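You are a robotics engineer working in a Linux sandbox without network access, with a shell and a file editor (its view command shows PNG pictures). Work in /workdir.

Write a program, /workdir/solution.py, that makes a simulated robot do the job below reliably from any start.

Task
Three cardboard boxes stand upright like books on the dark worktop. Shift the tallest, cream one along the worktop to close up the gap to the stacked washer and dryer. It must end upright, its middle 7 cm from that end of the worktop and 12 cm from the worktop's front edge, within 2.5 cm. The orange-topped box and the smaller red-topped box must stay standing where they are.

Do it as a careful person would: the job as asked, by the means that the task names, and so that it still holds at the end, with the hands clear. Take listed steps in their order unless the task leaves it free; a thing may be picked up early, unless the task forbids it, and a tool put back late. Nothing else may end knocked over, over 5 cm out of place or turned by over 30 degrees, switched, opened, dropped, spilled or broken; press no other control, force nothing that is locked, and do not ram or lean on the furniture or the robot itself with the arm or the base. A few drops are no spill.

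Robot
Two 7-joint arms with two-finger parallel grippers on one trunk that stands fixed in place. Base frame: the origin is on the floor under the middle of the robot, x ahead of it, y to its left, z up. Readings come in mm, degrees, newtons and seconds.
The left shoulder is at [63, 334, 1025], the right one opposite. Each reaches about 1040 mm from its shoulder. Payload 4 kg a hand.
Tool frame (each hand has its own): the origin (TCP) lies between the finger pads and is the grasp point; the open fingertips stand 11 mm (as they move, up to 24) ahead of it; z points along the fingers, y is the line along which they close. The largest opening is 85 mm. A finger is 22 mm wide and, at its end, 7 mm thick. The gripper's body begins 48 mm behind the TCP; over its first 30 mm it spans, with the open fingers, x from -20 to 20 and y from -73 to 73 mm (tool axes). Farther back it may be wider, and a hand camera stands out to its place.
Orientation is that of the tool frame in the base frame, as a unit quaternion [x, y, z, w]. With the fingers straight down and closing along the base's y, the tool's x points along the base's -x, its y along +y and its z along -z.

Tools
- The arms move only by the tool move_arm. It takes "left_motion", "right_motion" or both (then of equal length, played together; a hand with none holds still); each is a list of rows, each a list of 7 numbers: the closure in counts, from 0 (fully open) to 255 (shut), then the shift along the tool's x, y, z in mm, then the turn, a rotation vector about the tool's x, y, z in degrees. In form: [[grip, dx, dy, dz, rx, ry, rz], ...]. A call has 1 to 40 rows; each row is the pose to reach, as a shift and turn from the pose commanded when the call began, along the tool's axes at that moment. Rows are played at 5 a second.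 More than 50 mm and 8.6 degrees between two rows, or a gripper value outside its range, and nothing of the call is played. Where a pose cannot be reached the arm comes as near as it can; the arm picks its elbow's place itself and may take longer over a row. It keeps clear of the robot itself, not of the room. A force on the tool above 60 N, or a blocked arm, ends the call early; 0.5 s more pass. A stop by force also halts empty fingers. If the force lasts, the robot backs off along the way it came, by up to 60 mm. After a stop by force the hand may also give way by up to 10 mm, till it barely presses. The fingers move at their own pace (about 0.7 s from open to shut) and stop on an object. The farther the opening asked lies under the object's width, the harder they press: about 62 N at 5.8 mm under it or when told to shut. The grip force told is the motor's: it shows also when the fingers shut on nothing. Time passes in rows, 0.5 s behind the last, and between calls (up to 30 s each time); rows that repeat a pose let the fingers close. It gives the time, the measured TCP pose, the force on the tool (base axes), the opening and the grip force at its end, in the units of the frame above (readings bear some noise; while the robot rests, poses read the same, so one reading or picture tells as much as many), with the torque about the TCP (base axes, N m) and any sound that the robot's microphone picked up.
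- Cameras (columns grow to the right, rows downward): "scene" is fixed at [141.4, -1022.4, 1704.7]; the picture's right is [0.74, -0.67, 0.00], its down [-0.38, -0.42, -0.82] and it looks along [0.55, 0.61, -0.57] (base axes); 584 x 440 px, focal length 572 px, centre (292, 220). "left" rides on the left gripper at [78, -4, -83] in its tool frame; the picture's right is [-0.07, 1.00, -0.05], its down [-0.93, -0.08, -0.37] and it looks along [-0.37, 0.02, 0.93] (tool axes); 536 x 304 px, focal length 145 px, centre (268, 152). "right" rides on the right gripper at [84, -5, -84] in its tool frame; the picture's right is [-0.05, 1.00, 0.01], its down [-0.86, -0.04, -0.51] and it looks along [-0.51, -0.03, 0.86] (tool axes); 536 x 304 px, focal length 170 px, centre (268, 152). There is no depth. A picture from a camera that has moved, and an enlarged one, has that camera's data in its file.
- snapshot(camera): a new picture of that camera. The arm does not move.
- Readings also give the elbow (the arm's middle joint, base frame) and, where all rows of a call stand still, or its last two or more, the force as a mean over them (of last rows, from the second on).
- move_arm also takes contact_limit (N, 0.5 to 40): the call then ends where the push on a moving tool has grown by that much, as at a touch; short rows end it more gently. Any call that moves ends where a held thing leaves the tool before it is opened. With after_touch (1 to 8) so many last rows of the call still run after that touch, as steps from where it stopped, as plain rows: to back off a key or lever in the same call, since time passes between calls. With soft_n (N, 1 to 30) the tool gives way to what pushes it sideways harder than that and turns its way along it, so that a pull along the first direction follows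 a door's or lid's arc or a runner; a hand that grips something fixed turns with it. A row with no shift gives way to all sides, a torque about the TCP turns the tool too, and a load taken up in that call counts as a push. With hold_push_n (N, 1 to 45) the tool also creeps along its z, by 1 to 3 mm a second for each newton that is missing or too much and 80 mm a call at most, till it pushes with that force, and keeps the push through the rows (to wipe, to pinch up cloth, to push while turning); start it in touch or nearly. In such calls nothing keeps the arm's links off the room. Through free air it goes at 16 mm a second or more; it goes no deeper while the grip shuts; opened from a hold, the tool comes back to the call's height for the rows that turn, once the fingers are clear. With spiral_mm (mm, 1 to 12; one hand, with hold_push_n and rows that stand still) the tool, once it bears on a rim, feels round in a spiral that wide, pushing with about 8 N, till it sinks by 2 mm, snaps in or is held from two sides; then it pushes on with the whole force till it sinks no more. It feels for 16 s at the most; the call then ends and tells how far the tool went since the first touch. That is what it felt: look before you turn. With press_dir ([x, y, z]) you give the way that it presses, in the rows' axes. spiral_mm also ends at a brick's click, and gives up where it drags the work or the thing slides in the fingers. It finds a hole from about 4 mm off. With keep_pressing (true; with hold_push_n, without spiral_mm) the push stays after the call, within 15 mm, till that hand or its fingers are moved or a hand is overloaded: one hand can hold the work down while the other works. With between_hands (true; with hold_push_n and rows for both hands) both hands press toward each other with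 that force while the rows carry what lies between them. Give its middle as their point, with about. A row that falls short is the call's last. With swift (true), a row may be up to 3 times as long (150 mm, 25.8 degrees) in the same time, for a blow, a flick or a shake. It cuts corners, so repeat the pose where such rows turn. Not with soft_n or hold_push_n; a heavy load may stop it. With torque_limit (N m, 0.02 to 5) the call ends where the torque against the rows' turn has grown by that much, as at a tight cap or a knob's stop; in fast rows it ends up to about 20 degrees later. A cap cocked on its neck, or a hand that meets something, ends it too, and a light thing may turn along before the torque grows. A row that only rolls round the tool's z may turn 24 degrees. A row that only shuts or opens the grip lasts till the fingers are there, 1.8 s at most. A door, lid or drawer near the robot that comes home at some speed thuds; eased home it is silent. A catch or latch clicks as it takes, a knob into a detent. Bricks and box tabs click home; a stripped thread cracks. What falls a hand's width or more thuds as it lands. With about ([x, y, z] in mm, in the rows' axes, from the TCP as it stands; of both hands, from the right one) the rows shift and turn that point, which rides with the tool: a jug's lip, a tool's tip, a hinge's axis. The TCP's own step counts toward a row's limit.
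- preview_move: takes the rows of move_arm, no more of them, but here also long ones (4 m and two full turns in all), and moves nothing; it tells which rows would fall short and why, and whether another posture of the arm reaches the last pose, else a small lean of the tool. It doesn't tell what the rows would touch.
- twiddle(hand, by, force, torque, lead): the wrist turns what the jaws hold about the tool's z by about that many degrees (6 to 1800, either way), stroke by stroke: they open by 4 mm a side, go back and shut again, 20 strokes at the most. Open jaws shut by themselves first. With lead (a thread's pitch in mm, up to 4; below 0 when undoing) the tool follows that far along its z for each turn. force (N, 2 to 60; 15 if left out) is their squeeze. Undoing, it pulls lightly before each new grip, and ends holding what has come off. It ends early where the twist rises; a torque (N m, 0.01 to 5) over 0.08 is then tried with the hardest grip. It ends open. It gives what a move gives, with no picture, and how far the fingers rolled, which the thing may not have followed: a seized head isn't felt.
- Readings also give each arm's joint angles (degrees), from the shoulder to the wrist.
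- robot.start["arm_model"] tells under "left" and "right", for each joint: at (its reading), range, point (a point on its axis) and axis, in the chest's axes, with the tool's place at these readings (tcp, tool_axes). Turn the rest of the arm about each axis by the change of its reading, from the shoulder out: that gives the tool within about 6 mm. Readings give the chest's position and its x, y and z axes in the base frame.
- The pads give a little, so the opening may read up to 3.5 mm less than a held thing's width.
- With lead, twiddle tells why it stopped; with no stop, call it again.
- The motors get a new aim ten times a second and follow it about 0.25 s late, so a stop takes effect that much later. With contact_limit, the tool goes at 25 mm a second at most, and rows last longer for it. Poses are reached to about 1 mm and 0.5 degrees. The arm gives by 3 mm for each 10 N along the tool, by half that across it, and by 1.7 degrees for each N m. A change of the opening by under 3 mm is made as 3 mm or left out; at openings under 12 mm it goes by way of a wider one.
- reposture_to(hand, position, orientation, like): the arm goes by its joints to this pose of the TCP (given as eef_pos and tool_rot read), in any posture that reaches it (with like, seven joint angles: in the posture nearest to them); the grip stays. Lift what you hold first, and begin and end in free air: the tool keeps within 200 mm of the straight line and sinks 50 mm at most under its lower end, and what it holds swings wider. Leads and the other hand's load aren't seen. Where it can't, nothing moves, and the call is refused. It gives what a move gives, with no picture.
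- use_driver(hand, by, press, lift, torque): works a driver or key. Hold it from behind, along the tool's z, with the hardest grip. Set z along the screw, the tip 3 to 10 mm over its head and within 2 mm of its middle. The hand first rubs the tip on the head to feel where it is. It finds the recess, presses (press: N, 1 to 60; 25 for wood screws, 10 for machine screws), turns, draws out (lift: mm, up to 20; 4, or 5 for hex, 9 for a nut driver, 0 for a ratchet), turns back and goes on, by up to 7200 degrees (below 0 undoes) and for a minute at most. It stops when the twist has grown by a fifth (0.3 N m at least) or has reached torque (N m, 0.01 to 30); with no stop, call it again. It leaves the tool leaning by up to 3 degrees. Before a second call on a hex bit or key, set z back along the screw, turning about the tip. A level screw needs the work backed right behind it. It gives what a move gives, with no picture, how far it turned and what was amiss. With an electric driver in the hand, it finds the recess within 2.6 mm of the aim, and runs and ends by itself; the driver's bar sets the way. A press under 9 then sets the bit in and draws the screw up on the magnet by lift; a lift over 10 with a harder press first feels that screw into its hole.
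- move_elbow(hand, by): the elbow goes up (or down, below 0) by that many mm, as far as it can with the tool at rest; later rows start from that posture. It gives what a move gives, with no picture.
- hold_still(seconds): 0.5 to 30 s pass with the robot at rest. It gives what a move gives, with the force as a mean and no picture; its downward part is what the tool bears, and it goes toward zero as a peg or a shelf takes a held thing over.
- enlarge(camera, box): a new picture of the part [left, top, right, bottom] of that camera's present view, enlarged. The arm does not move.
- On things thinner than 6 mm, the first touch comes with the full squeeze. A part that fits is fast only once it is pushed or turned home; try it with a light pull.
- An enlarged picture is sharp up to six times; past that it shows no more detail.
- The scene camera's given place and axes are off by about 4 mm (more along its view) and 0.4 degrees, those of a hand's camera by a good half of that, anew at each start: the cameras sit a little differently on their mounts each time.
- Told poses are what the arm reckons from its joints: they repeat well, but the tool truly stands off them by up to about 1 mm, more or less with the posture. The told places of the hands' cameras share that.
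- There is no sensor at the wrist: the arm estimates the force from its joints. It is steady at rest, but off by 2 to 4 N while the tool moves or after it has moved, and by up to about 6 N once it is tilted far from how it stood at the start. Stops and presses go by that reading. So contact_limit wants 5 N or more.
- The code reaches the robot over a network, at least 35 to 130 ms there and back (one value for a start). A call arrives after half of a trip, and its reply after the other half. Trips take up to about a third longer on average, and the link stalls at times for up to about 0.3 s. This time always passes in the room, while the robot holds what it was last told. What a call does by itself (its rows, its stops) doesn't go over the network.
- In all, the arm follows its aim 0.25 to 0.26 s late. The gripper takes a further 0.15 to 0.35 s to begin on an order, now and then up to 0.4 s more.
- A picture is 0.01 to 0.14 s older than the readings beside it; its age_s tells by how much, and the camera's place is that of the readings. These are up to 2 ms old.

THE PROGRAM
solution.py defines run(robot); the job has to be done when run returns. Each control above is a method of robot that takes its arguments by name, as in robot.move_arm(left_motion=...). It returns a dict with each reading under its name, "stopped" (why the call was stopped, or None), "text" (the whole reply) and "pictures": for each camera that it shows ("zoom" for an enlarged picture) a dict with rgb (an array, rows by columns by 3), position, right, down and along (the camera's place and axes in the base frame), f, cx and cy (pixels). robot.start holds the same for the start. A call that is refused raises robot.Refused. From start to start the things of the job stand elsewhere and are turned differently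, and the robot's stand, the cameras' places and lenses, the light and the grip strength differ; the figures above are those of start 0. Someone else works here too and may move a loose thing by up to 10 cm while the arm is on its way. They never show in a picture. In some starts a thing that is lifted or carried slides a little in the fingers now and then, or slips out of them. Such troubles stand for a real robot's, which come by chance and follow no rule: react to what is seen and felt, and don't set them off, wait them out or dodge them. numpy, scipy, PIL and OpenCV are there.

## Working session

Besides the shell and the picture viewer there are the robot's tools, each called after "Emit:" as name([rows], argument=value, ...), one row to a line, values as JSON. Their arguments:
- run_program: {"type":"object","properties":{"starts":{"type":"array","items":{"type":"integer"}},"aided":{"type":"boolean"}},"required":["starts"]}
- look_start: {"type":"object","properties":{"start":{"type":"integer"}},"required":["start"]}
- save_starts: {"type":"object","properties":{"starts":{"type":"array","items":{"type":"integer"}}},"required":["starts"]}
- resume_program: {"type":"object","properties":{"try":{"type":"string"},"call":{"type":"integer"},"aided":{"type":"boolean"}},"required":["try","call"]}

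Start 0 reads:
clock: 0.0
left_eef_pos: [355.8, 120.8, 1177.1]
left_tool_rot: [0.001, 1.0, 0.0, 0.001]
left_force: [0.0, 0.0, 0.0]
left_ft_torque: [0.0, 0.0, 0.0]
left_gripper_width: 85.2
left_gripper_force: 0.0
left_joint angles: [33.6, 7.0, -1.8, 75.0, 0.2, 98.0, 144.8]
left_elbow: [104.9, 306.0, 1442.0]
right_eef_pos: [270.5, -606.2, 1135.7]
right_tool_rot: [0.0, 1.0, 0.0, 0.001]
right_force: [0.0, 0.0, 0.0]
right_ft_torque: [0.0, 0.0, 0.0]
right_gripper_width: 85.2
right_gripper_force: 0.0
right_joint angles: [-55.4, 4.5, -2.8, 85.3, 0.2, 90.1, -127.4]
right_elbow: [74.1, -360.2, 1443.9]
chest position: [0.1, -0.3, 1024.8]
chest axes: [[1.0, -0.0005, 0.0], [0.0005, 1.0, 0.0], [0.0, 0.0, 1.0]]
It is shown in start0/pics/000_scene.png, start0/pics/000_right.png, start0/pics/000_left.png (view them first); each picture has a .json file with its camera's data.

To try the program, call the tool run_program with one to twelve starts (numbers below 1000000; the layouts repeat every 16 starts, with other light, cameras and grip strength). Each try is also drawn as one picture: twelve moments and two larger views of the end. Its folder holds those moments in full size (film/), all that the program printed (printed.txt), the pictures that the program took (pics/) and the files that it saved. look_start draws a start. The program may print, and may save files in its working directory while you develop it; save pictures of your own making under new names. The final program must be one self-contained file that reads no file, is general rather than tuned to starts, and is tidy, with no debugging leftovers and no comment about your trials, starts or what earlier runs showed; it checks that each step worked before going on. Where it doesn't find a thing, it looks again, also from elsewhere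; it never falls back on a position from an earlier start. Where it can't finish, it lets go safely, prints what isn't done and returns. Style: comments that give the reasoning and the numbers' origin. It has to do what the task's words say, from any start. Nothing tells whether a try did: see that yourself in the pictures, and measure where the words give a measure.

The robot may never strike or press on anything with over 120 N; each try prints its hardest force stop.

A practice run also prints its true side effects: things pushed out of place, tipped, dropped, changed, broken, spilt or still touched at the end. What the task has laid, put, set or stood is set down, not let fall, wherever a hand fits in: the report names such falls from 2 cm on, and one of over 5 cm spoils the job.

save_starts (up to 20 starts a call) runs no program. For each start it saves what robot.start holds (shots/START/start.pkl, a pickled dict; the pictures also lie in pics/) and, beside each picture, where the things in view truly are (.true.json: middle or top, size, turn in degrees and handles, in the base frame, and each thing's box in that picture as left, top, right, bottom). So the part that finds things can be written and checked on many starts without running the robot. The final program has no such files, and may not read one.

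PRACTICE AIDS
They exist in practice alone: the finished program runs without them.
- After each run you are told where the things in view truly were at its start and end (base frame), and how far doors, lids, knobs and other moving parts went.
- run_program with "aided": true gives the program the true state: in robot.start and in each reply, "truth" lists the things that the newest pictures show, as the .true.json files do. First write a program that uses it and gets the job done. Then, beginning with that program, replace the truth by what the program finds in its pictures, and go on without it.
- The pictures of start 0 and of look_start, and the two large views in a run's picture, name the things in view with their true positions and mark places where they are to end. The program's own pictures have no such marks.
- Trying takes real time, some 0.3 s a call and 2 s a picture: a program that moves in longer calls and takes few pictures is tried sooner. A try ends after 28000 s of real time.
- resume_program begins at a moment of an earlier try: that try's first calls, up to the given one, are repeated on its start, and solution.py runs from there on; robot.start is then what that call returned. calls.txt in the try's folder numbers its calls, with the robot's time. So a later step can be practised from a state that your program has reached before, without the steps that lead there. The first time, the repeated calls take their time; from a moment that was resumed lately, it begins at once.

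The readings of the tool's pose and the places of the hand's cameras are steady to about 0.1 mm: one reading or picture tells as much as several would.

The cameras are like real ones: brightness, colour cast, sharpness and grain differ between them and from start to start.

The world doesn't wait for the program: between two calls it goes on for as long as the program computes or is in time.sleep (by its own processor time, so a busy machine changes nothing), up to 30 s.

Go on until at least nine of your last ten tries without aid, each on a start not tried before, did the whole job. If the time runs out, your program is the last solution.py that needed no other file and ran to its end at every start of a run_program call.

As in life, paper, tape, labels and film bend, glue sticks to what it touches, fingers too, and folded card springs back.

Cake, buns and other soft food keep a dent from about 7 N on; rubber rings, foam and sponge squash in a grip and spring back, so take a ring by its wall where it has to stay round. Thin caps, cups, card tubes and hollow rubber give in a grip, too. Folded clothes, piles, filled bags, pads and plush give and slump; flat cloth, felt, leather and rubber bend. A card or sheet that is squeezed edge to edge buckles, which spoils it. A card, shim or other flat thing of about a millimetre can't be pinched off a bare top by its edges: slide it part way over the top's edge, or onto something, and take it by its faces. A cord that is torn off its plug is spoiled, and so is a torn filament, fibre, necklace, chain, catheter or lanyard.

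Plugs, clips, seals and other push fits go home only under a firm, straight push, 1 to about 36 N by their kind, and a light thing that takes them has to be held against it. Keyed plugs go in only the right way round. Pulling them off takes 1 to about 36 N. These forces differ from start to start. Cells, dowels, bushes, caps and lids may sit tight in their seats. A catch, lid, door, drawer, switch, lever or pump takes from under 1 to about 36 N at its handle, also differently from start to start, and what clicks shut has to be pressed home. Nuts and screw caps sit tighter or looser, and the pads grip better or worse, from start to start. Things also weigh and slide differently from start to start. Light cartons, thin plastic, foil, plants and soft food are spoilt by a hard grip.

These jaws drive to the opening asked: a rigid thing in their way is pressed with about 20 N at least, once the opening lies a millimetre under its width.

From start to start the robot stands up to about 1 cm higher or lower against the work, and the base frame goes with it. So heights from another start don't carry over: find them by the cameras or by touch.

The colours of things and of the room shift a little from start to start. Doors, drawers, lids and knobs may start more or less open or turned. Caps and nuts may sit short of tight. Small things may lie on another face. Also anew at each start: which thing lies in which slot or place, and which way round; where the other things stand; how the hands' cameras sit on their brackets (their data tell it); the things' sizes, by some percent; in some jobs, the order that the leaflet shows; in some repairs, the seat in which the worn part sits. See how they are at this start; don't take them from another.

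View /workdir/start0/pics/000_scene.png

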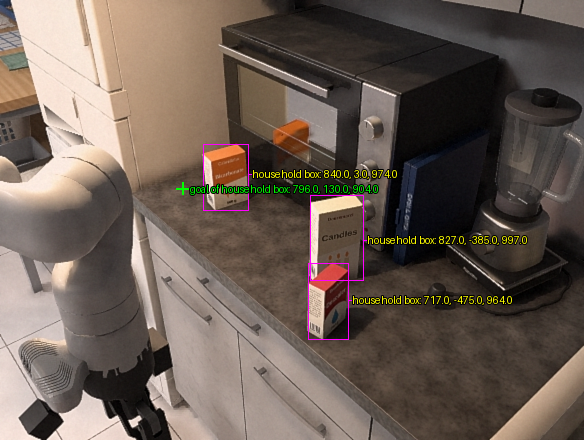

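View /workdir/start0/pics/000_right.png

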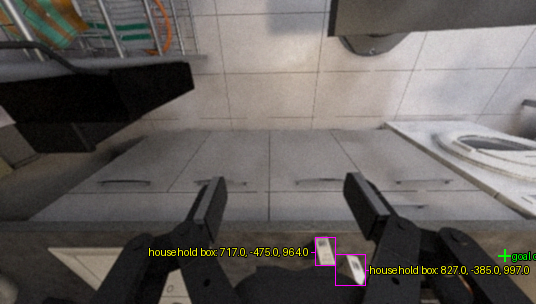

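View /workdir/start0/pics/000_left.png

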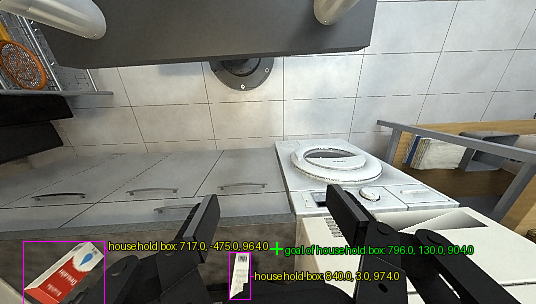

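```bash
cd /workdir; ls -laR . | head -50; for f in start0/pics/*.json; do echo $f; cat $f; echo; done; nproc; python3 -V
```

```text
.:
total 16
drwxr-xr-x  4 agent agent 4096 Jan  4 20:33 .
drwxr-xr-x 22 root  root  4096 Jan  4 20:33 ..
drwxr-xr-x  2 agent agent 4096 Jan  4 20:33 pics
drwxr-xr-x  3 agent agent 4096 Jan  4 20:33 start0

./pics:
total 8
drwxr-xr-x 2 agent agent 4096 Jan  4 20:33 .
drwxr-xr-x 4 agent agent 4096 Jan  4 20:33 ..

./start0:
total 12
drwxr-xr-x 3 agent agent 4096 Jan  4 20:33 .
drwxr-xr-x 4 agent agent 4096 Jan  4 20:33 ..
drwxr-xr-x 2 agent agent 4096 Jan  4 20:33 pics

./start0/pics:
total 916
drwxr-xr-x 2 agent agent   4096 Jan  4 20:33 .
drwxr-xr-x 3 agent agent   4096 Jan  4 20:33 ..
-rw-r--r-- 1 agent agent    195 Jan  1  1970 000_left.json
-rw-r--r-- 1 agent agent 267979 Jan  1  1970 000_left.png
-rw-r--r-- 1 agent agent    198 Jan  1  1970 000_right.json
-rw-r--r-- 1 agent agent 248486 Jan  1  1970 000_right.png
-rw-r--r-- 1 agent agent    196 Jan  1  1970 000_scene.json
-rw-r--r-- 1 agent agent 393347 Jan  1  1970 000_scene.png
start0/pics/000_left.json
{"position": [277.6, 116.2, 1260.1], "right": [0.0675, 0.9966, 0.047], "down": [0.9271, -0.0801, 0.3661], "along": [0.3687, 0.0189, -0.9294], "f": 145.4, "cx": 268.0, "cy": 152.0, "age_s": 0.019}
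start0/pics/000_right.json
{"position": [186.1, -611.4, 1218.7], "right": [0.0481, 0.9988, -0.0106], "down": [0.8609, -0.036, 0.5076], "along": [0.5066, -0.0336, -0.8615], "f": 169.8, "cx": 268.0, "cy": 152.0, "age_s": 0.054}
start0/pics/000_scene.json
{"position": [141.4, -1022.4, 1704.7], "right": [0.74, -0.6726, 0.0], "down": [-0.3849, -0.4234, -0.8201], "along": [0.5516, 0.6069, -0.5722], "f": 571.9, "cx": 292.0, "cy": 220.0, "age_s": 0.098}
2
Python 3.13.15
```

Emit:
save_starts(starts=[0,1,2,3,4,5,6,7,8,9,10,11,12,13,14,15,16,17,18,19])

```text
shots/0: start.pkl, pics/000_scene.true.json, pics/000_right.true.json, pics/000_left.true.json
shots/1: start.pkl, pics/000_scene.true.json, pics/000_right.true.json, pics/000_left.true.json
shots/2: start.pkl, pics/000_scene.true.json, pics/000_right.true.json, pics/000_left.true.json
shots/3: start.pkl, pics/000_scene.true.json, pics/000_right.true.json, pics/000_left.true.json
shots/4: start.pkl, pics/000_scene.true.json, pics/000_right.true.json, pics/000_left.true.json
shots/5: start.pkl, pics/000_scene.true.json, pics/000_right.true.json, pics/000_left.true.json
shots/6: start.pkl, pics/000_scene.true.json, pics/000_right.true.json, pics/000_left.true.json
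shots/7: start.pkl, pics/000_scene.true.json, pics/000_right.true.json, pics/000_left.true.json
shots/8: start.pkl, pics/000_scene.true.json, pics/000_right.true.json, pics/000_left.true.json
shots/9: start.pkl, pics/000_scene.true.json, pics/000_right.true.json, pics/000_left.true.json
shots/10: start.pkl, pics/000_scene.true.json, pics/000_right.true.json, pics/000_left.true.json
shots/11: start.pkl, pics/000_scene.true.json, pics/000_right.true.json, pics/000_left.true.json
shots/12: start.pkl, pics/000_scene.true.json, pics/000_right.true.json, pics/000_left.true.json
shots/13: start.pkl, pics/000_scene.true.json, pics/000_right.true.json, pics/000_left.true.json
shots/14: start.pkl, pics/000_scene.true.json, pics/000_right.true.json, pics/000_left.true.json
shots/15: start.pkl, pics/000_scene.true.json, pics/000_right.true.json, pics/000_left.true.json
shots/16: start.pkl, pics/000_scene.true.json, pics/000_right.true.json, pics/000_left.true.json
shots/17: start.pkl, pics/000_scene.true.json, pics/000_right.true.json, pics/000_left.true.json
shots/18: start.pkl, pics/000_scene.true.json, pics/000_right.true.json, pics/000_left.true.json
shots/19: start.pkl, pics/000_scene.true.json, pics/000_right.true.json, pics/000_left.true.json
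```

```bash
cd /workdir; ls -R shots/0; cat shots/0/pics/*.true.json; python3 -c "
import pickle
d=pickle.load(open('shots/0/start.pkl','rb'))
for k,v in d.items():
    if k=='pictures':
        for c,p in v.items(): print(c,{a:(b if a!='rgb' else (b.shape,b.dtype)) for a,b in p.items()})
    else: print(k,repr(v))
"
```

```text
shots/0:
pics
start.pkl

shots/0/pics:
000_left.json
000_left.png
000_left.true.json
000_right.json
000_right.png
000_right.true.json
000_scene.json
000_scene.png
000_scene.true.json
{"time_s": 0.0, "things": [{"name": "household box", "centre": [827.0, -385.0, 997.0], "size": [93.0, 42.0, 186.0], "yaw": -23.0, "tilt": 0, "foot_top_z": [904.0, 1090.0]}, {"name": "dark worktop", "top": [792.0, -330.0, 904.0], "size": [940.0, 230.0], "yaw": -92.0}, {"name": "household box", "centre": [840.0, 3.0, 974.0], "size": [93.0, 47.0, 140.0], "yaw": 169.0, "tilt": 0, "foot_top_z": [904.0, 1043.0], "box": [229, 252, 250, 299]}, {"name": "household box", "centre": [717.0, -475.0, 964.0], "size": [74.0, 37.0, 121.0], "yaw": -171.0, "tilt": 0, "foot_top_z": [904.0, 1025.0], "box": [23, 241, 104, 304]}]}{"time_s": 0.0, "things": [{"name": "household box", "centre": [827.0, -385.0, 997.0], "size": [93.0, 42.0, 186.0], "yaw": -23.0, "tilt": 0, "foot_top_z": [904.0, 1090.0], "box": [335, 254, 365, 285]}, {"name": "dark worktop", "top": [792.0, -330.0, 904.0], "size": [940.0, 230.0], "yaw": -92.0}, {"name": "household box", "centre": [840.0, 3.0, 974.0], "size": [93.0, 47.0, 140.0], "yaw": 169.0, "tilt": 0, "foot_top_z": [904.0, 1043.0]}, {"name": "household box", "centre": [717.0, -475.0, 964.0], "size": [74.0, 37.0, 121.0], "yaw": -171.0, "tilt": 0, "foot_top_z": [904.0, 1025.0], "box": [315, 237, 335, 265]}]}{"time_s": 0.0, "things": [{"name": "household box", "centre":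 [827.0, -385.0, 997.0], "size": [93.0, 42.0, 186.0], "yaw": -23.0, "tilt": 0, "foot_top_z": [904.0, 1090.0], "box": [310, 195, 363, 280]}, {"name": "dark worktop", "top": [792.0, -330.0, 904.0], "size": [940.0, 230.0], "yaw": -92.0}, {"name": "household box", "centre": [840.0, 3.0, 974.0], "size": [93.0, 47.0, 140.0], "yaw": 169.0, "tilt": 0, "foot_top_z": [904.0, 1043.0], "box": [203, 144, 248, 210]}, {"name": "household box", "centre": [717.0, -475.0, 964.0], "size": [74.0, 37.0, 121.0], "yaw": -171.0, "tilt": 0, "foot_top_z": [904.0, 1025.0], "box": [308, 263, 348, 339]}]}stopped None
text 'clock: 0.0\nleft_eef_pos: [355.8, 120.8, 1177.1]\nleft_tool_rot: [0.001, 1.0, 0.0, 0.001]\nleft_force: [0.0, 0.0, 0.0]\nleft_ft_torque: [0.0, 0.0, 0.0]\nleft_gripper_width: 85.2\nleft_gripper_force: 0.0\nleft_joint angles: [33.6, 7.0, -1.8, 75.0, 0.2, 98.0, 144.8]\nleft_elbow: [104.9, 306.0, 1442.0]\nright_eef_pos: [270.5, -606.2, 1135.7]\nright_tool_rot: [0.0, 1.0, 0.0, 0.001]\nright_force: [0.0, 0.0, 0.0]\nright_ft_torque: [0.0, 0.0, 0.0]\nright_gripper_width: 85.2\nright_gripper_force: 0.0\nright_joint angles: [-55.4, 4.5, -2.8, 85.3, 0.2, 90.1, -127.4]\nright_elbow: [74.1, -360.2, 1443.9]\nchest position: [0.1, -0.3, 1024.8]\nchest axes: [[1.0, -0.0005, 0.0], [0.0005, 1.0, 0.0], [0.0, 0.0, 1.0]]'
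clock 0.0
left_eef_pos [355.8, 120.8, 1177.1]
left_tool_rot [0.001, 1.0, 0.0, 0.001]
left_force [0.0, 0.0, 0.0]
left_ft_torque [0.0, 0.0, 0.0]
left_gripper_width 85.2
left_gripper_force 0.0
left_joint angles [33.6, 7.0, -1.8, 75.0, 0.2, 98.0, 144.8]
left_elbow [104.9, 306.0, 1442.0]
right_eef_pos [270.5, -606.2, 1135.7]
right_tool_rot [0.0, 1.0, 0.0, 0.001]
right_force [0.0, 0.0, 0.0]
right_ft_torque [0.0, 0.0, 0.0]
right_gripper_width 85.2
right_gripper_force 0.0
right_joint angles [-55.4, 4.5, -2.8, 85.3, 0.2, 90.1, -127.4]
right_elbow [74.1, -360.2, 1443.9]
chest position [0.1, -0.3, 1024.8]
chest axes [[1.0, -0.0005, 0.0], [0.0005, 1.0, 0.0], [0.0, 0.0, 1.0]]
scene {'position': array([  141.4, -1022.4,  1704.7]), 'right': array([ 0.74  , -0.6726,  0.    ]), 'down': array([-0.3849, -0.4234, -0.8201]), 'along': array([ 0.5516,  0.6069, -0.5722]), 'f': 571.9, 'cx': 292.0, 'cy': 220.0, 'age_s': 0.098, 'rgb': ((440, 584, 3), dtype('uint8'))}
right {'position': array([ 186.1, -611.4, 1218.7]), 'right': array([ 0.0481,  0.9988, -0.0106]), 'down': array([ 0.8609, -0.036 ,  0.5076]), 'along': array([ 0.5066, -0.0336, -0.8615]), 'f': 169.8, 'cx': 268.0, 'cy': 152.0, 'age_s': 0.054, 'rgb': ((304, 536, 3), dtype('uint8'))}
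left {'position': array([ 277.6,  116.2, 1260.1]), 'right': array([0.0675, 0.9966, 0.047 ]), 'down': array([ 0.9271, -0.0801,  0.3661]), 'along': array([ 0.3687,  0.0189, -0.9294]), 'f': 145.4, 'cx': 268.0, 'cy': 152.0, 'age_s': 0.019, 'rgb': ((304, 536, 3), dtype('uint8'))}
arm_model {'left': {'at': [33.57, 6.96, -1.75, 74.96, 0.24, 98.02, 144.81], 'range': [[-175.0, 175.0], [-126.0, 126.0], [-175.0, 175.0], [2.0, 145.0], [-175.0, 175.0], [-117.0, 117.0], [-175.0, 175.0]], 'point': [[60.0, 330.0, -128.4], [63.0, 334.5, 0.0], [87.7, 325.7, 208.8], [105.3, 306.4, 417.7], [270.1, 182.0, 447.0], [355.6, 121.3, 461.9], [355.7, 121.1, 294.4]], 'axis': [[0.0, 0.0, -1.0], [0.5529, 0.8333, 0.0], [0.101, -0.067, 0.9926], [0.5779, 0.8161, -0.0037], [0.8083, -0.5718, 0.1406], [0.5775, 0.8164, 0.0004], [0.0012, -0.0003, -1.0]], 'slides': [False, False, False, False, False, False, False], 'tcp': [355.9, 121.1, 152.4], 'tool_axes': [[-1.0, 0.0015, -0.0012], [0.0015, 1.0, -0.0003], [0.0012, -0.0003, -1.0]]}, 'right': {'at': [-55.44, 4.54, -2.81, 85.3, 0.19, 90.13, -127.37], 'range': [[-175.0, 175.0], [-126.0, 126.0], [-175.0, 175.0], [2.0, 145.0], [-175.0, 175.0], [-117.0, 117.0], [-175.0, 175.0]], 'point': [[60.0, -330.0, -128.4], [55.6, -333.1, 0.0], [59.8, -350.4, 209.7], [74.3, -360.2, 419.5], [205.8, -522.0, 420.1], [270.2, -606.1, 420.4], [270.5, -606.0, 253.0]], 'axis': [[0.0, 0.0, 1.0], [0.8236, 0.5672, 0.0], [-0.0449, 0.0651, -0.9969], [0.7949, 0.6068, 0.0039], [-0.6068, 0.7949, -0.003], [0.7949, 0.6068, 0.0006], [-0.001, 0.0003, 1.0]], 'slides': [False, False, False, False, False, False, False], 'tcp': [270.7, -606.1, 110.9], 'tool_axes': [[-1.0, 0.0002, -0.001], [0.0002, 1.0, -0.0003], [0.001, -0.0003, -1.0]]}}
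```

```bash
cd /workdir; cat > lst.py <<'E'
import json,pickle,numpy as np,sys
from PIL import Image
ims=[]
for s in range(20):
    d=pickle.load(open(f'shots/{s}/start.pkl','rb'))
    t=json.load(open(f'shots/{s}/pics/000_scene.true.json'))
    p=d['pictures']['scene']
    print(s,'cam',p['position'],p['along'],p['f'],p['rgb'].shape,'L',d['left_eef_pos'],'R',d['right_eef_pos'],d['chest position'], d['pictures']['left']['f'],d['pictures']['right']['f'])
    for th in t['things']:
        print('    ',th['name'],th.get('centre',th.get('top')),th['size'],th['yaw'],th.get('box'))
    ims.append(p['rgb'])
for k in range(0,20,4):
    a=np.vstack([np.hstack(ims[k:k+2]),np.hstack(ims[k+2:k+4])])
    Image.fromarray(a).save(f'pics/m{k}.png')
E
python3 lst.py
```

```text
0 cam [  141.4 -1022.4  1704.7] [ 0.5516  0.6069 -0.5722] 571.9 (440, 584, 3) L [355.8, 120.8, 1177.1] R [270.5, -606.2, 1135.7] [0.1, -0.3, 1024.8] 145.4 169.8
     household box [827.0, -385.0, 997.0] [93.0, 42.0, 186.0] -23.0 [310, 195, 363, 280]
     dark worktop [792.0, -330.0, 904.0] [940.0, 230.0] -92.0 None
     household box [840.0, 3.0, 974.0] [93.0, 47.0, 140.0] 169.0 [203, 144, 248, 210]
     household box [717.0, -475.0, 964.0] [74.0, 37.0, 121.0] -171.0 [308, 263, 348, 339]
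1 cam [ 633.6 -953.  1884.5] [ 0.0076  0.5939 -0.8045] 387.3 (440, 584, 3) L [437.7, 143.7, 1115.3] R [310.8, -211.3, 1210.1] [0.1, 0.0, 1024.6] 165.3 157.7
     household box [747.0, -360.0, 1005.0] [96.0, 43.0, 191.0] -10.0 [311, 206, 352, 261]
     dark worktop [802.0, -282.0, 909.0] [940.0, 230.0] -87.0 None
     household box [849.0, -119.0, 981.0] [96.0, 48.0, 143.0] -113.0 [342, 148, 371, 202]
     household box [798.0, -541.0, 971.0] [76.0, 38.0, 124.0] 32.0 [336, 277, 375, 323]Traceback (most recent call last):
  File "/workdir/lst.py", line 10, in <module>
    print('    ',th['name'],th.get('centre',th.get('top')),th['size'],th['yaw'],th.get('box'))
                                                           ~~^^^^^^^^
KeyError: 'size'
```

```bash
cd /workdir; sed -i "s/th\['size'\],th\['yaw'\],th.get('box'))/th.get('size'),th.get('yaw'),th.get('box'), '' if 'size' in th else th)/" lst.py; python3 lst.py
```

```text
0 cam [  141.4 -1022.4  1704.7] [ 0.5516  0.6069 -0.5722] 571.9 (440, 584, 3) L [355.8, 120.8, 1177.1] R [270.5, -606.2, 1135.7] [0.1, -0.3, 1024.8] 145.4 169.8
     household box [827.0, -385.0, 997.0] [93.0, 42.0, 186.0] -23.0 [310, 195, 363, 280] 
     dark worktop [792.0, -330.0, 904.0] [940.0, 230.0] -92.0 None 
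     household box [840.0, 3.0, 974.0] [93.0, 47.0, 140.0] 169.0 [203, 144, 248, 210] 
     household box [717.0, -475.0, 964.0] [74.0, 37.0, 121.0] -171.0 [308, 263, 348, 339] 
1 cam [ 633.6 -953.  1884.5] [ 0.0076  0.5939 -0.8045] 387.3 (440, 584, 3) L [437.7, 143.7, 1115.3] R [310.8, -211.3, 1210.1] [0.1, 0.0, 1024.6] 165.3 157.7
     household box [747.0, -360.0, 1005.0] [96.0, 43.0, 191.0] -10.0 [311, 206, 352, 261] 
     dark worktop [802.0, -282.0, 909.0] [940.0, 230.0] -87.0 None 
     household box [849.0, -119.0, 981.0] [96.0, 48.0, 143.0] -113.0 [342, 148, 371, 202] 
     household box [798.0, -541.0, 971.0] [76.0, 38.0, 124.0] 32.0 [336, 277, 375, 323] 
     washing machine power button [633.0, 300.0, 841.0] None None None {'name': 'washing machine power button', 'centre': [633.0, 300.0, 841.0], 'handles': [[630.0, 300.0, 841.0]], 'moves': 'slides', 'axis': [1.0, 0.05, 0.0], 'now': -0.0, 'shut_open': [0.0, 3.0]}
     washing machine start button [633.0, 300.0, 794.0] None None None {'name': 'washing machine start button', 'centre': [633.0, 300.0, 794.0], 'handles': [[630.0, 300.0, 794.0]], 'moves': 'slides', 'axis': [1.0, 0.05, 0.0], 'now': -0.0, 'shut_open': [0.0, 3.0]}
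2 cam [ -99.5 -764.4 2191.1] [ 0.573   0.3678 -0.7324] 604.4 (440, 584, 3) L [360.4, 108.8, 1162.3] R [309.0, -214.3, 1227.8] [-0.1, 0.1, 1024.9] 147.0 145.3
     household box [771.0, -384.0, 997.0] [94.0, 42.0, 188.0] -18.0 [326, 231, 370, 305] 
     dark worktop [815.0, -294.0, 902.0] [940.0, 230.0] -86.0 None 
     household box [754.0, -95.0, 973.0] [94.0, 47.0, 141.0] -41.0 [228, 205, 269, 259] 
     household box [858.0, -460.0, 964.0] [75.0, 38.0, 122.0] 150.0 [370, 242, 408, 291] 
3 cam [  725.5 -1488.1  1768.6] [-0.108   0.8277 -0.5506] 599.7 (440, 584, 3) L [446.2, 111.5, 1120.8] R [287.2, -594.9, 1147.4] [0.1, -0.2, 1024.8] 146.0 157.5
     household box [749.0, -336.0, 1010.0] [95.0, 43.0, 190.0] -16.0 [341, 183, 392, 270] 
     household box [810.0, 43.0, 987.0] [95.0, 48.0, 143.0] 165.0 [370, 133, 412, 191] 
     household box [798.0, -549.0, 977.0] [76.0, 38.0, 124.0] -149.0 [364, 268, 411, 335] 
     washing machine power button [613.0, 308.0, 847.0] None None None {'name': 'washing machine power button', 'centre': [613.0, 308.0, 847.0], 'handles': [[610.0, 308.0, 847.0]], 'moves': 'slides', 'axis': [1.0, 0.06, 0.0], 'now': -0.0, 'shut_open': [0.0, 3.0]}
     washing machine start button [613.0, 308.0, 800.0] None None None {'name': 'washing machine start button', 'centre': [613.0, 308.0, 800.0], 'handles': [[610.0, 308.0, 800.0]], 'moves': 'slides', 'axis': [1.0, 0.06, 0.0], 'now': -0.0, 'shut_open': [0.0, 3.0]}
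4 cam [  363.5 -1098.9  1742.4] [ 0.4158  0.6637 -0.6218] 554.0 (440, 584, 3) L [421.8, 183.1, 1155.7] R [344.1, -151.7, 1191.8] [0.0, 0.0, 1024.7] 143.2 161.9
     household box [830.0, -196.0, 1007.0] [93.0, 42.0, 186.0] -5.0 [228, 150, 276, 237] 
     dark worktop [847.0, -346.0, 914.0] [940.0, 230.0] -90.0 None 
     household box [751.0, -83.0, 984.0] [93.0, 46.0, 139.0] -10.0 [175, 156, 225, 222] 
     household box [897.0, -709.0, 974.0] [74.0, 37.0, 121.0] 87.0 [407, 304, 462, 386] 
     washing machine power button [705.0, 243.0, 846.0] None None [140, 173, 145, 183] {'name': 'washing machine power button', 'centre': [705.0, 243.0, 846.0], 'handles': [[702.0, 243.0, 846.0]], 'moves': 'slides', 'axis': [1.0, 0.01, 0.0], 'now': -0.0, 'shut_open': [0.0, 3.0], 'box': [140, 173, 145, 183]}
5 cam [ -101.5 -1234.3  1906.8] [ 0.5475  0.6111 -0.5717] 604.4 (440, 584, 3) L [355.0, 124.2, 1177.8] R [327.0, -186.4, 1218.8] [0.2, 0.1, 1024.9] 156.3 162.7
     household box [844.0, -209.0, 997.0] [93.0, 42.0, 186.0] -34.0 [280, 165, 316, 232] 
     dark worktop [820.0, -403.0, 904.0] [940.0, 230.0] -95.0 None 
     household box [870.0, -60.0, 974.0] [93.0, 47.0, 140.0] 17.0 [255, 153, 285, 211] 
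     household box [880.0, -551.0, 965.0] [74.0, 37.0, 121.0] -60.0 [384, 234, 421, 286] 
6 cam [  640.7 -1111.7  1786.8] [-0.0208  0.6461 -0.763 ] 375.4 (440, 584, 3) L [365.0, 90.8, 1140.0] R [324.2, -190.2, 1191.1] [0.1, 0.1, 1024.7] 151.0 158.6
     household box [780.0, -242.0, 997.0] [96.0, 43.0, 193.0] 5.0 [326, 140, 366, 197] 
     dark worktop [752.0, -387.0, 901.0] [940.0, 230.0] -91.0 None 
     household box [838.0, -68.0, 973.0] [96.0, 48.0, 145.0] 155.0 [342, 116, 377, 165] 
     household box [685.0, -683.0, 963.0] [77.0, 39.0, 125.0] -58.0 [300, 276, 333, 332] 
     washing machine power button [628.0, 205.0, 832.0] None None None {'name': 'washing machine power button', 'centre': [628.0, 205.0, 832.0], 'handles': [[625.0, 205.0, 832.0]], 'moves': 'slides', 'axis': [1.0, -0.02, 0.0], 'now': -0.0, 'shut_open': [0.0, 3.0]}
7 cam [  735.7 -1103.3  1738. ] [-0.1409  0.6901 -0.7098] 395.4 (440, 584, 3) L [431.9, 158.4, 1111.5] R [287.0, -595.4, 1165.3] [0.1, 0.0, 1024.8] 154.5 149.9
     household box [848.0, -368.0, 1000.0] [93.0, 42.0, 187.0] -12.0 [366, 192, 418, 263] 
     household box [745.0, -250.0, 977.0] [93.0, 47.0, 140.0] -93.0 [340, 170, 366, 230] 
     household box [884.0, -562.0, 968.0] [75.0, 37.0, 122.0] -48.0 [380, 271, 425, 331] 
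     washing machine power button [668.0, 313.0, 839.0] None None None {'name': 'washing machine power button', 'centre': [668.0, 313.0, 839.0], 'handles': [[665.0, 313.0, 839.0]], 'moves': 'slides', 'axis': [1.0, 0.08, 0.0], 'now': -0.0, 'shut_open': [0.0, 3.0]}
     washing machine start button [668.0, 313.0, 792.0] None None None {'name': 'washing machine start button', 'centre': [668.0, 313.0, 792.0], 'handles': [[665.0, 313.0, 792.0]], 'moves': 'slides', 'axis': [1.0, 0.08, 0.0], 'now': -0.0, 'shut_open': [0.0, 3.0]}
8 cam [  676.8 -1082.2  1824.5] [-0.0232  0.6221 -0.7826] 373.7 (440, 584, 3) L [458.6, 32.2, 1149.8] R [347.4, -301.4, 1178.1] [-0.0, 0.0, 1024.7] 181.0 151.2
     household box [759.0, -507.0, 996.0] [98.0, 44.0, 195.0] -22.0 [308, 209, 354, 274] 
     dark worktop [836.0, -375.0, 899.0] [940.0, 230.0] -93.0 None 
     household box [800.0, -200.0, 972.0] [98.0, 49.0, 146.0] 61.0 [324, 142, 355, 197] 
     household box [805.0, -710.0, 962.0] [78.0, 39.0, 127.0] -143.0 [330, 295, 371, 345] 
9 cam [  549.8 -1227.9  1600.7] [ 0.2014  0.7878 -0.5821] 457.6 (440, 584, 3) L [363.3, 98.0, 1189.0] R [391.1, -240.9, 1133.7] [-0.0, 0.1, 1024.8] 180.7 161.3
     household box [733.0, -363.0, 998.0] [94.0, 42.0, 188.0] -10.0 [255, 170, 298, 248] 
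     dark worktop [812.0, -359.0, 904.0] [940.0, 230.0] -95.0 None 
     household box [773.0, -51.0, 975.0] [94.0, 47.0, 141.0] 130.0 [249, 129, 285, 178] 
     household box [856.0, -646.0, 965.0] [75.0, 38.0, 122.0] 17.0 [349, 259, 396, 329] 
10 cam [  619.2 -1176.1  1714.7] [ 0.0412  0.7337 -0.6782] 416.7 (440, 584, 3) L [363.5, 96.8, 1185.4] R [303.8, -220.5, 1220.3] [-0.0, 0.1, 1024.9] 150.6 173.2
     household box [684.0, -341.0, 1001.0] [97.0, 43.0, 193.0] 3.0 [279, 166, 320, 235] 
     dark worktop [806.0, -353.0, 904.0] [940.0, 230.0] -89.0 None 
     household box [876.0, -111.0, 976.0] [97.0, 48.0, 145.0] -77.0 [341, 128, 372, 186] 
     household box [712.0, -465.0, 967.0] [77.0, 39.0, 126.0] -47.0 [297, 215, 332, 273] 
11 cam [  910.4 -1434.8  1837.3] [-0.1178  0.7871 -0.6055] 574.1 (440, 584, 3) L [402.0, 222.7, 1168.0] R [367.2, -80.9, 1163.4] [-0.1, 0.2, 1024.6] 153.1 172.4
     household box [782.0, -31.0, 996.0] [94.0, 42.0, 188.0] -17.0 [302, 118, 341, 189] 
     dark worktop [882.0, -281.0, 902.0] [940.0, 230.0] -84.0 None 
     household box [836.0, 64.0, 973.0] [94.0, 47.0, 141.0] 142.0 [328, 118, 361, 175] 
     household box [827.0, -362.0, 963.0] [75.0, 38.0, 122.0] 111.0 [312, 208, 336, 268] 
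     washing machine power button [679.0, 290.0, 834.0] None None None {'name': 'washing machine power button', 'centre': [679.0, 290.0, 834.0], 'handles': [[676.0, 290.0, 834.0]], 'moves': 'slides', 'axis': [0.99, 0.11, 0.0], 'now': -0.0, 'shut_open': [0.0, 3.0]}
12 cam [-237.  -788.3 2098.2] [ 0.6074  0.3398 -0.718 ] 604.4 (440, 584, 3) L [441.1, 130.9, 1111.4] R [283.9, -599.6, 1176.2] [0.1, -0.0, 1025.0] 143.7 162.6
     household box [731.0, -369.0, 1000.0] [94.0, 42.0, 189.0] -8.0 [320, 182, 357, 246] 
     dark worktop [768.0, -276.0, 906.0] [940.0, 230.0] -88.0 None 
     household box [674.0, 60.0, 977.0] [94.0, 47.0, 141.0] -32.0 [163, 157, 208, 216] 
     household box [810.0, -680.0, 967.0] [75.0, 38.0, 123.0] -135.0 [447, 227, 485, 284] 
     washing machine power button [615.0, 310.0, 838.0] None None None {'name': 'washing machine power button', 'centre': [615.0, 310.0, 838.0], 'handles': [[612.0, 310.0, 838.0]], 'moves': 'slides', 'axis': [1.0, 0.03, 0.0], 'now': -0.0, 'shut_open': [0.0, 3.0]}
     washing machine start button [615.0, 310.0, 791.0] None None [112, 212, 120, 222] {'name': 'washing machine start button', 'centre': [615.0, 310.0, 791.0], 'handles': [[612.0, 310.0, 791.0]], 'moves': 'slides', 'axis': [1.0, 0.03, 0.0], 'now': -0.0, 'shut_open': [0.0, 3.0], 'box': [112, 212, 120, 222]}
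13 cam [  503.5 -1513.9  1880.8] [ 0.1557  0.7631 -0.6273] 575.9 (440, 584, 3) L [354.3, 127.2, 1149.0] R [423.8, -178.5, 1109.7] [-0.0, -0.1, 1024.8] 144.6 167.9
     household box [671.0, -54.0, 998.0] [99.0, 45.0, 199.0] -25.0 [228, 105, 267, 172] 
     dark worktop [753.0, -420.0, 899.0] [940.0, 230.0] -95.0 None 
     household box [672.0, -240.0, 973.0] [99.0, 50.0, 149.0] -113.0 [244, 150, 272, 217] 
     household box [668.0, -578.0, 963.0] [80.0, 40.0, 129.0] -117.0 [266, 238, 293, 304] 
14 cam [ 271.5 -944.8 1821. ] [ 0.4761  0.5599 -0.6781] 568.2 (440, 584, 3) L [360.0, 108.7, 1156.1] R [426.0, -172.3, 1114.3] [0.0, 0.1, 1024.6] 170.3 154.3
     household box [771.0, -151.0, 1003.0] [100.0, 45.0, 200.0] -24.0 [201, 164, 256, 253] 
     dark worktop [830.0, -332.0, 904.0] [940.0, 230.0] -91.0 None 
     household box [742.0, -7.0, 978.0] [100.0, 50.0, 150.0] -139.0 [163, 153, 204, 231] 
     household box [856.0, -541.0, 968.0] [80.0, 40.0, 130.0] -122.0 [369, 269, 408, 346] 
15 cam [  536.1 -1285.   2059.4] [ 0.1437  0.6749 -0.7238] 558.8 (440, 584, 3) L [418.6, 189.9, 1123.0] R [340.0, -161.3, 1190.0] [0.0, -0.0, 1024.9] 149.1 170.6
     household box [804.0, -168.0, 1012.0] [97.0, 44.0, 194.0] -8.0 [281, 146, 318, 209] 
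     dark worktop [775.0, -315.0, 915.0] [940.0, 230.0] -90.0 None 
     household box [787.0, -43.0, 988.0] [97.0, 48.0, 145.0] 23.0 [265, 128, 302, 186] 
     household box [684.0, -750.0, 978.0] [77.0, 39.0, 126.0] 150.0 [283, 355, 325, 410] 
     washing machine power button [638.0, 275.0, 847.0] None None None {'name': 'washing machine power button', 'centre': [638.0, 275.0, 847.0], 'handles': [[635.0, 275.0, 847.0]], 'moves': 'slides', 'axis': [1.0, 0.0, 0.0], 'now': -0.0, 'shut_open': [0.0, 3.0]}
     washing machine start button [638.0, 275.0, 800.0] None None None {'name': 'washing machine start button', 'centre': [638.0, 275.0, 800.0], 'handles': [[635.0, 275.0, 800.0]], 'moves': 'slides', 'axis': [1.0, 0.0, 0.0], 'now': -0.0, 'shut_open': [0.0, 3.0]}
16 cam [  395.2 -1074.3  1738.3] [ 0.3483  0.6681 -0.6575] 492.1 (440, 584, 3) L [354.5, 126.8, 1169.0] R [378.4, -260.6, 1196.6] [-0.0, 0.0, 1024.8] 150.4 173.7
     household box [827.0, -385.0, 997.0] [93.0, 42.0, 186.0] -23.0 [297, 190, 344, 265] 
     dark worktop [792.0, -330.0, 904.0] [940.0, 230.0] -92.0 None 
     household box [840.0, 3.0, 974.0] [93.0, 47.0, 140.0] 169.0 [234, 123, 272, 178] 
     household box [717.0, -475.0, 964.0] [74.0, 37.0, 121.0] -171.0 [274, 250, 314, 314] 
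17 cam [ 819.6 -845.2 1941.5] [-0.1576  0.4727 -0.867 ] 344.7 (440, 584, 3) L [430.8, 162.9, 1150.7] R [319.4, -198.0, 1222.4] [-0.1, -0.1, 1024.8] 153.9 145.3
     household box [747.0, -360.0, 1005.0] [96.0, 43.0, 191.0] -10.0 [303, 209, 341, 261] 
     dark worktop [802.0, -282.0, 909.0] [940.0, 230.0] -87.0 None 
     household box [849.0, -119.0, 981.0] [96.0, 48.0, 143.0] -113.0 [352, 163, 387, 212] 
     household box [798.0, -541.0, 971.0] [76.0, 38.0, 124.0] 32.0 [305, 283, 336, 314] 
     washing machine power button [633.0, 300.0, 841.0] None None None {'name': 'washing machine power button', 'centre': [633.0, 300.0, 841.0], 'handles': [[630.0, 300.0, 841.0]], 'moves': 'slides', 'axis': [1.0, 0.05, 0.0], 'now': -0.0, 'shut_open': [0.0, 3.0]}
     washing machine start button [633.0, 300.0, 794.0] None None None {'name': 'washing machine start button', 'centre': [633.0, 300.0, 794.0], 'handles': [[630.0, 300.0, 794.0]], 'moves': 'slides', 'axis': [1.0, 0.05, 0.0], 'now': -0.0, 'shut_open': [0.0, 3.0]}
18 cam [  376.8 -1108.1  1640.6] [ 0.3935  0.7276 -0.562 ] 561.1 (440, 584, 3) L [367.5, 82.8, 1180.1] R [379.4, -259.3, 1178.5] [0.1, -0.1, 1024.9] 163.4 166.2
     household box [771.0, -384.0, 997.0] [94.0, 42.0, 188.0] -18.0 [268, 201, 325, 300] 
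     dark worktop [815.0, -294.0, 902.0] [940.0, 230.0] -86.0 None 
     household box [754.0, -95.0, 973.0] [94.0, 47.0, 141.0] -41.0 [202, 158, 252, 226] 
     household box [858.0, -460.0, 964.0] [75.0, 38.0, 122.0] 150.0 [335, 242, 381, 306] 
19 cam [  422.1 -1094.5  1723.2] [ 0.3166  0.7207 -0.6168] 525.2 (440, 584, 3) L [449.0, 98.9, 1121.7] R [290.7, -593.9, 1122.1] [0.0, -0.1, 1024.9] 161.9 175.3
     household box [749.0, -336.0, 1010.0] [95.0, 43.0, 190.0] -16.0 [265, 195, 316, 282] 
     household box [810.0, 43.0, 987.0] [95.0, 48.0, 143.0] 165.0 [235, 126, 275, 184] 
     household box [798.0, -549.0, 977.0] [76.0, 38.0, 124.0] -149.0 [340, 277, 383, 355] 
     washing machine power button [613.0, 308.0, 847.0] None None None {'name': 'washing machine power button', 'centre': [613.0, 308.0, 847.0], 'handles': [[610.0, 308.0, 847.0]], 'moves': 'slides', 'axis': [1.0, 0.06, 0.0], 'now': -0.0, 'shut_open': [0.0, 3.0]}
     washing machine start button [613.0, 308.0, 800.0] None None None {'name': 'washing machine start button', 'centre': [613.0, 308.0, 800.0], 'handles': [[610.0, 308.0, 800.0]], 'moves': 'slides', 'axis': [1.0, 0.06, 0.0], 'now': -0.0, 'shut_open': [0.0, 3.0]}
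```

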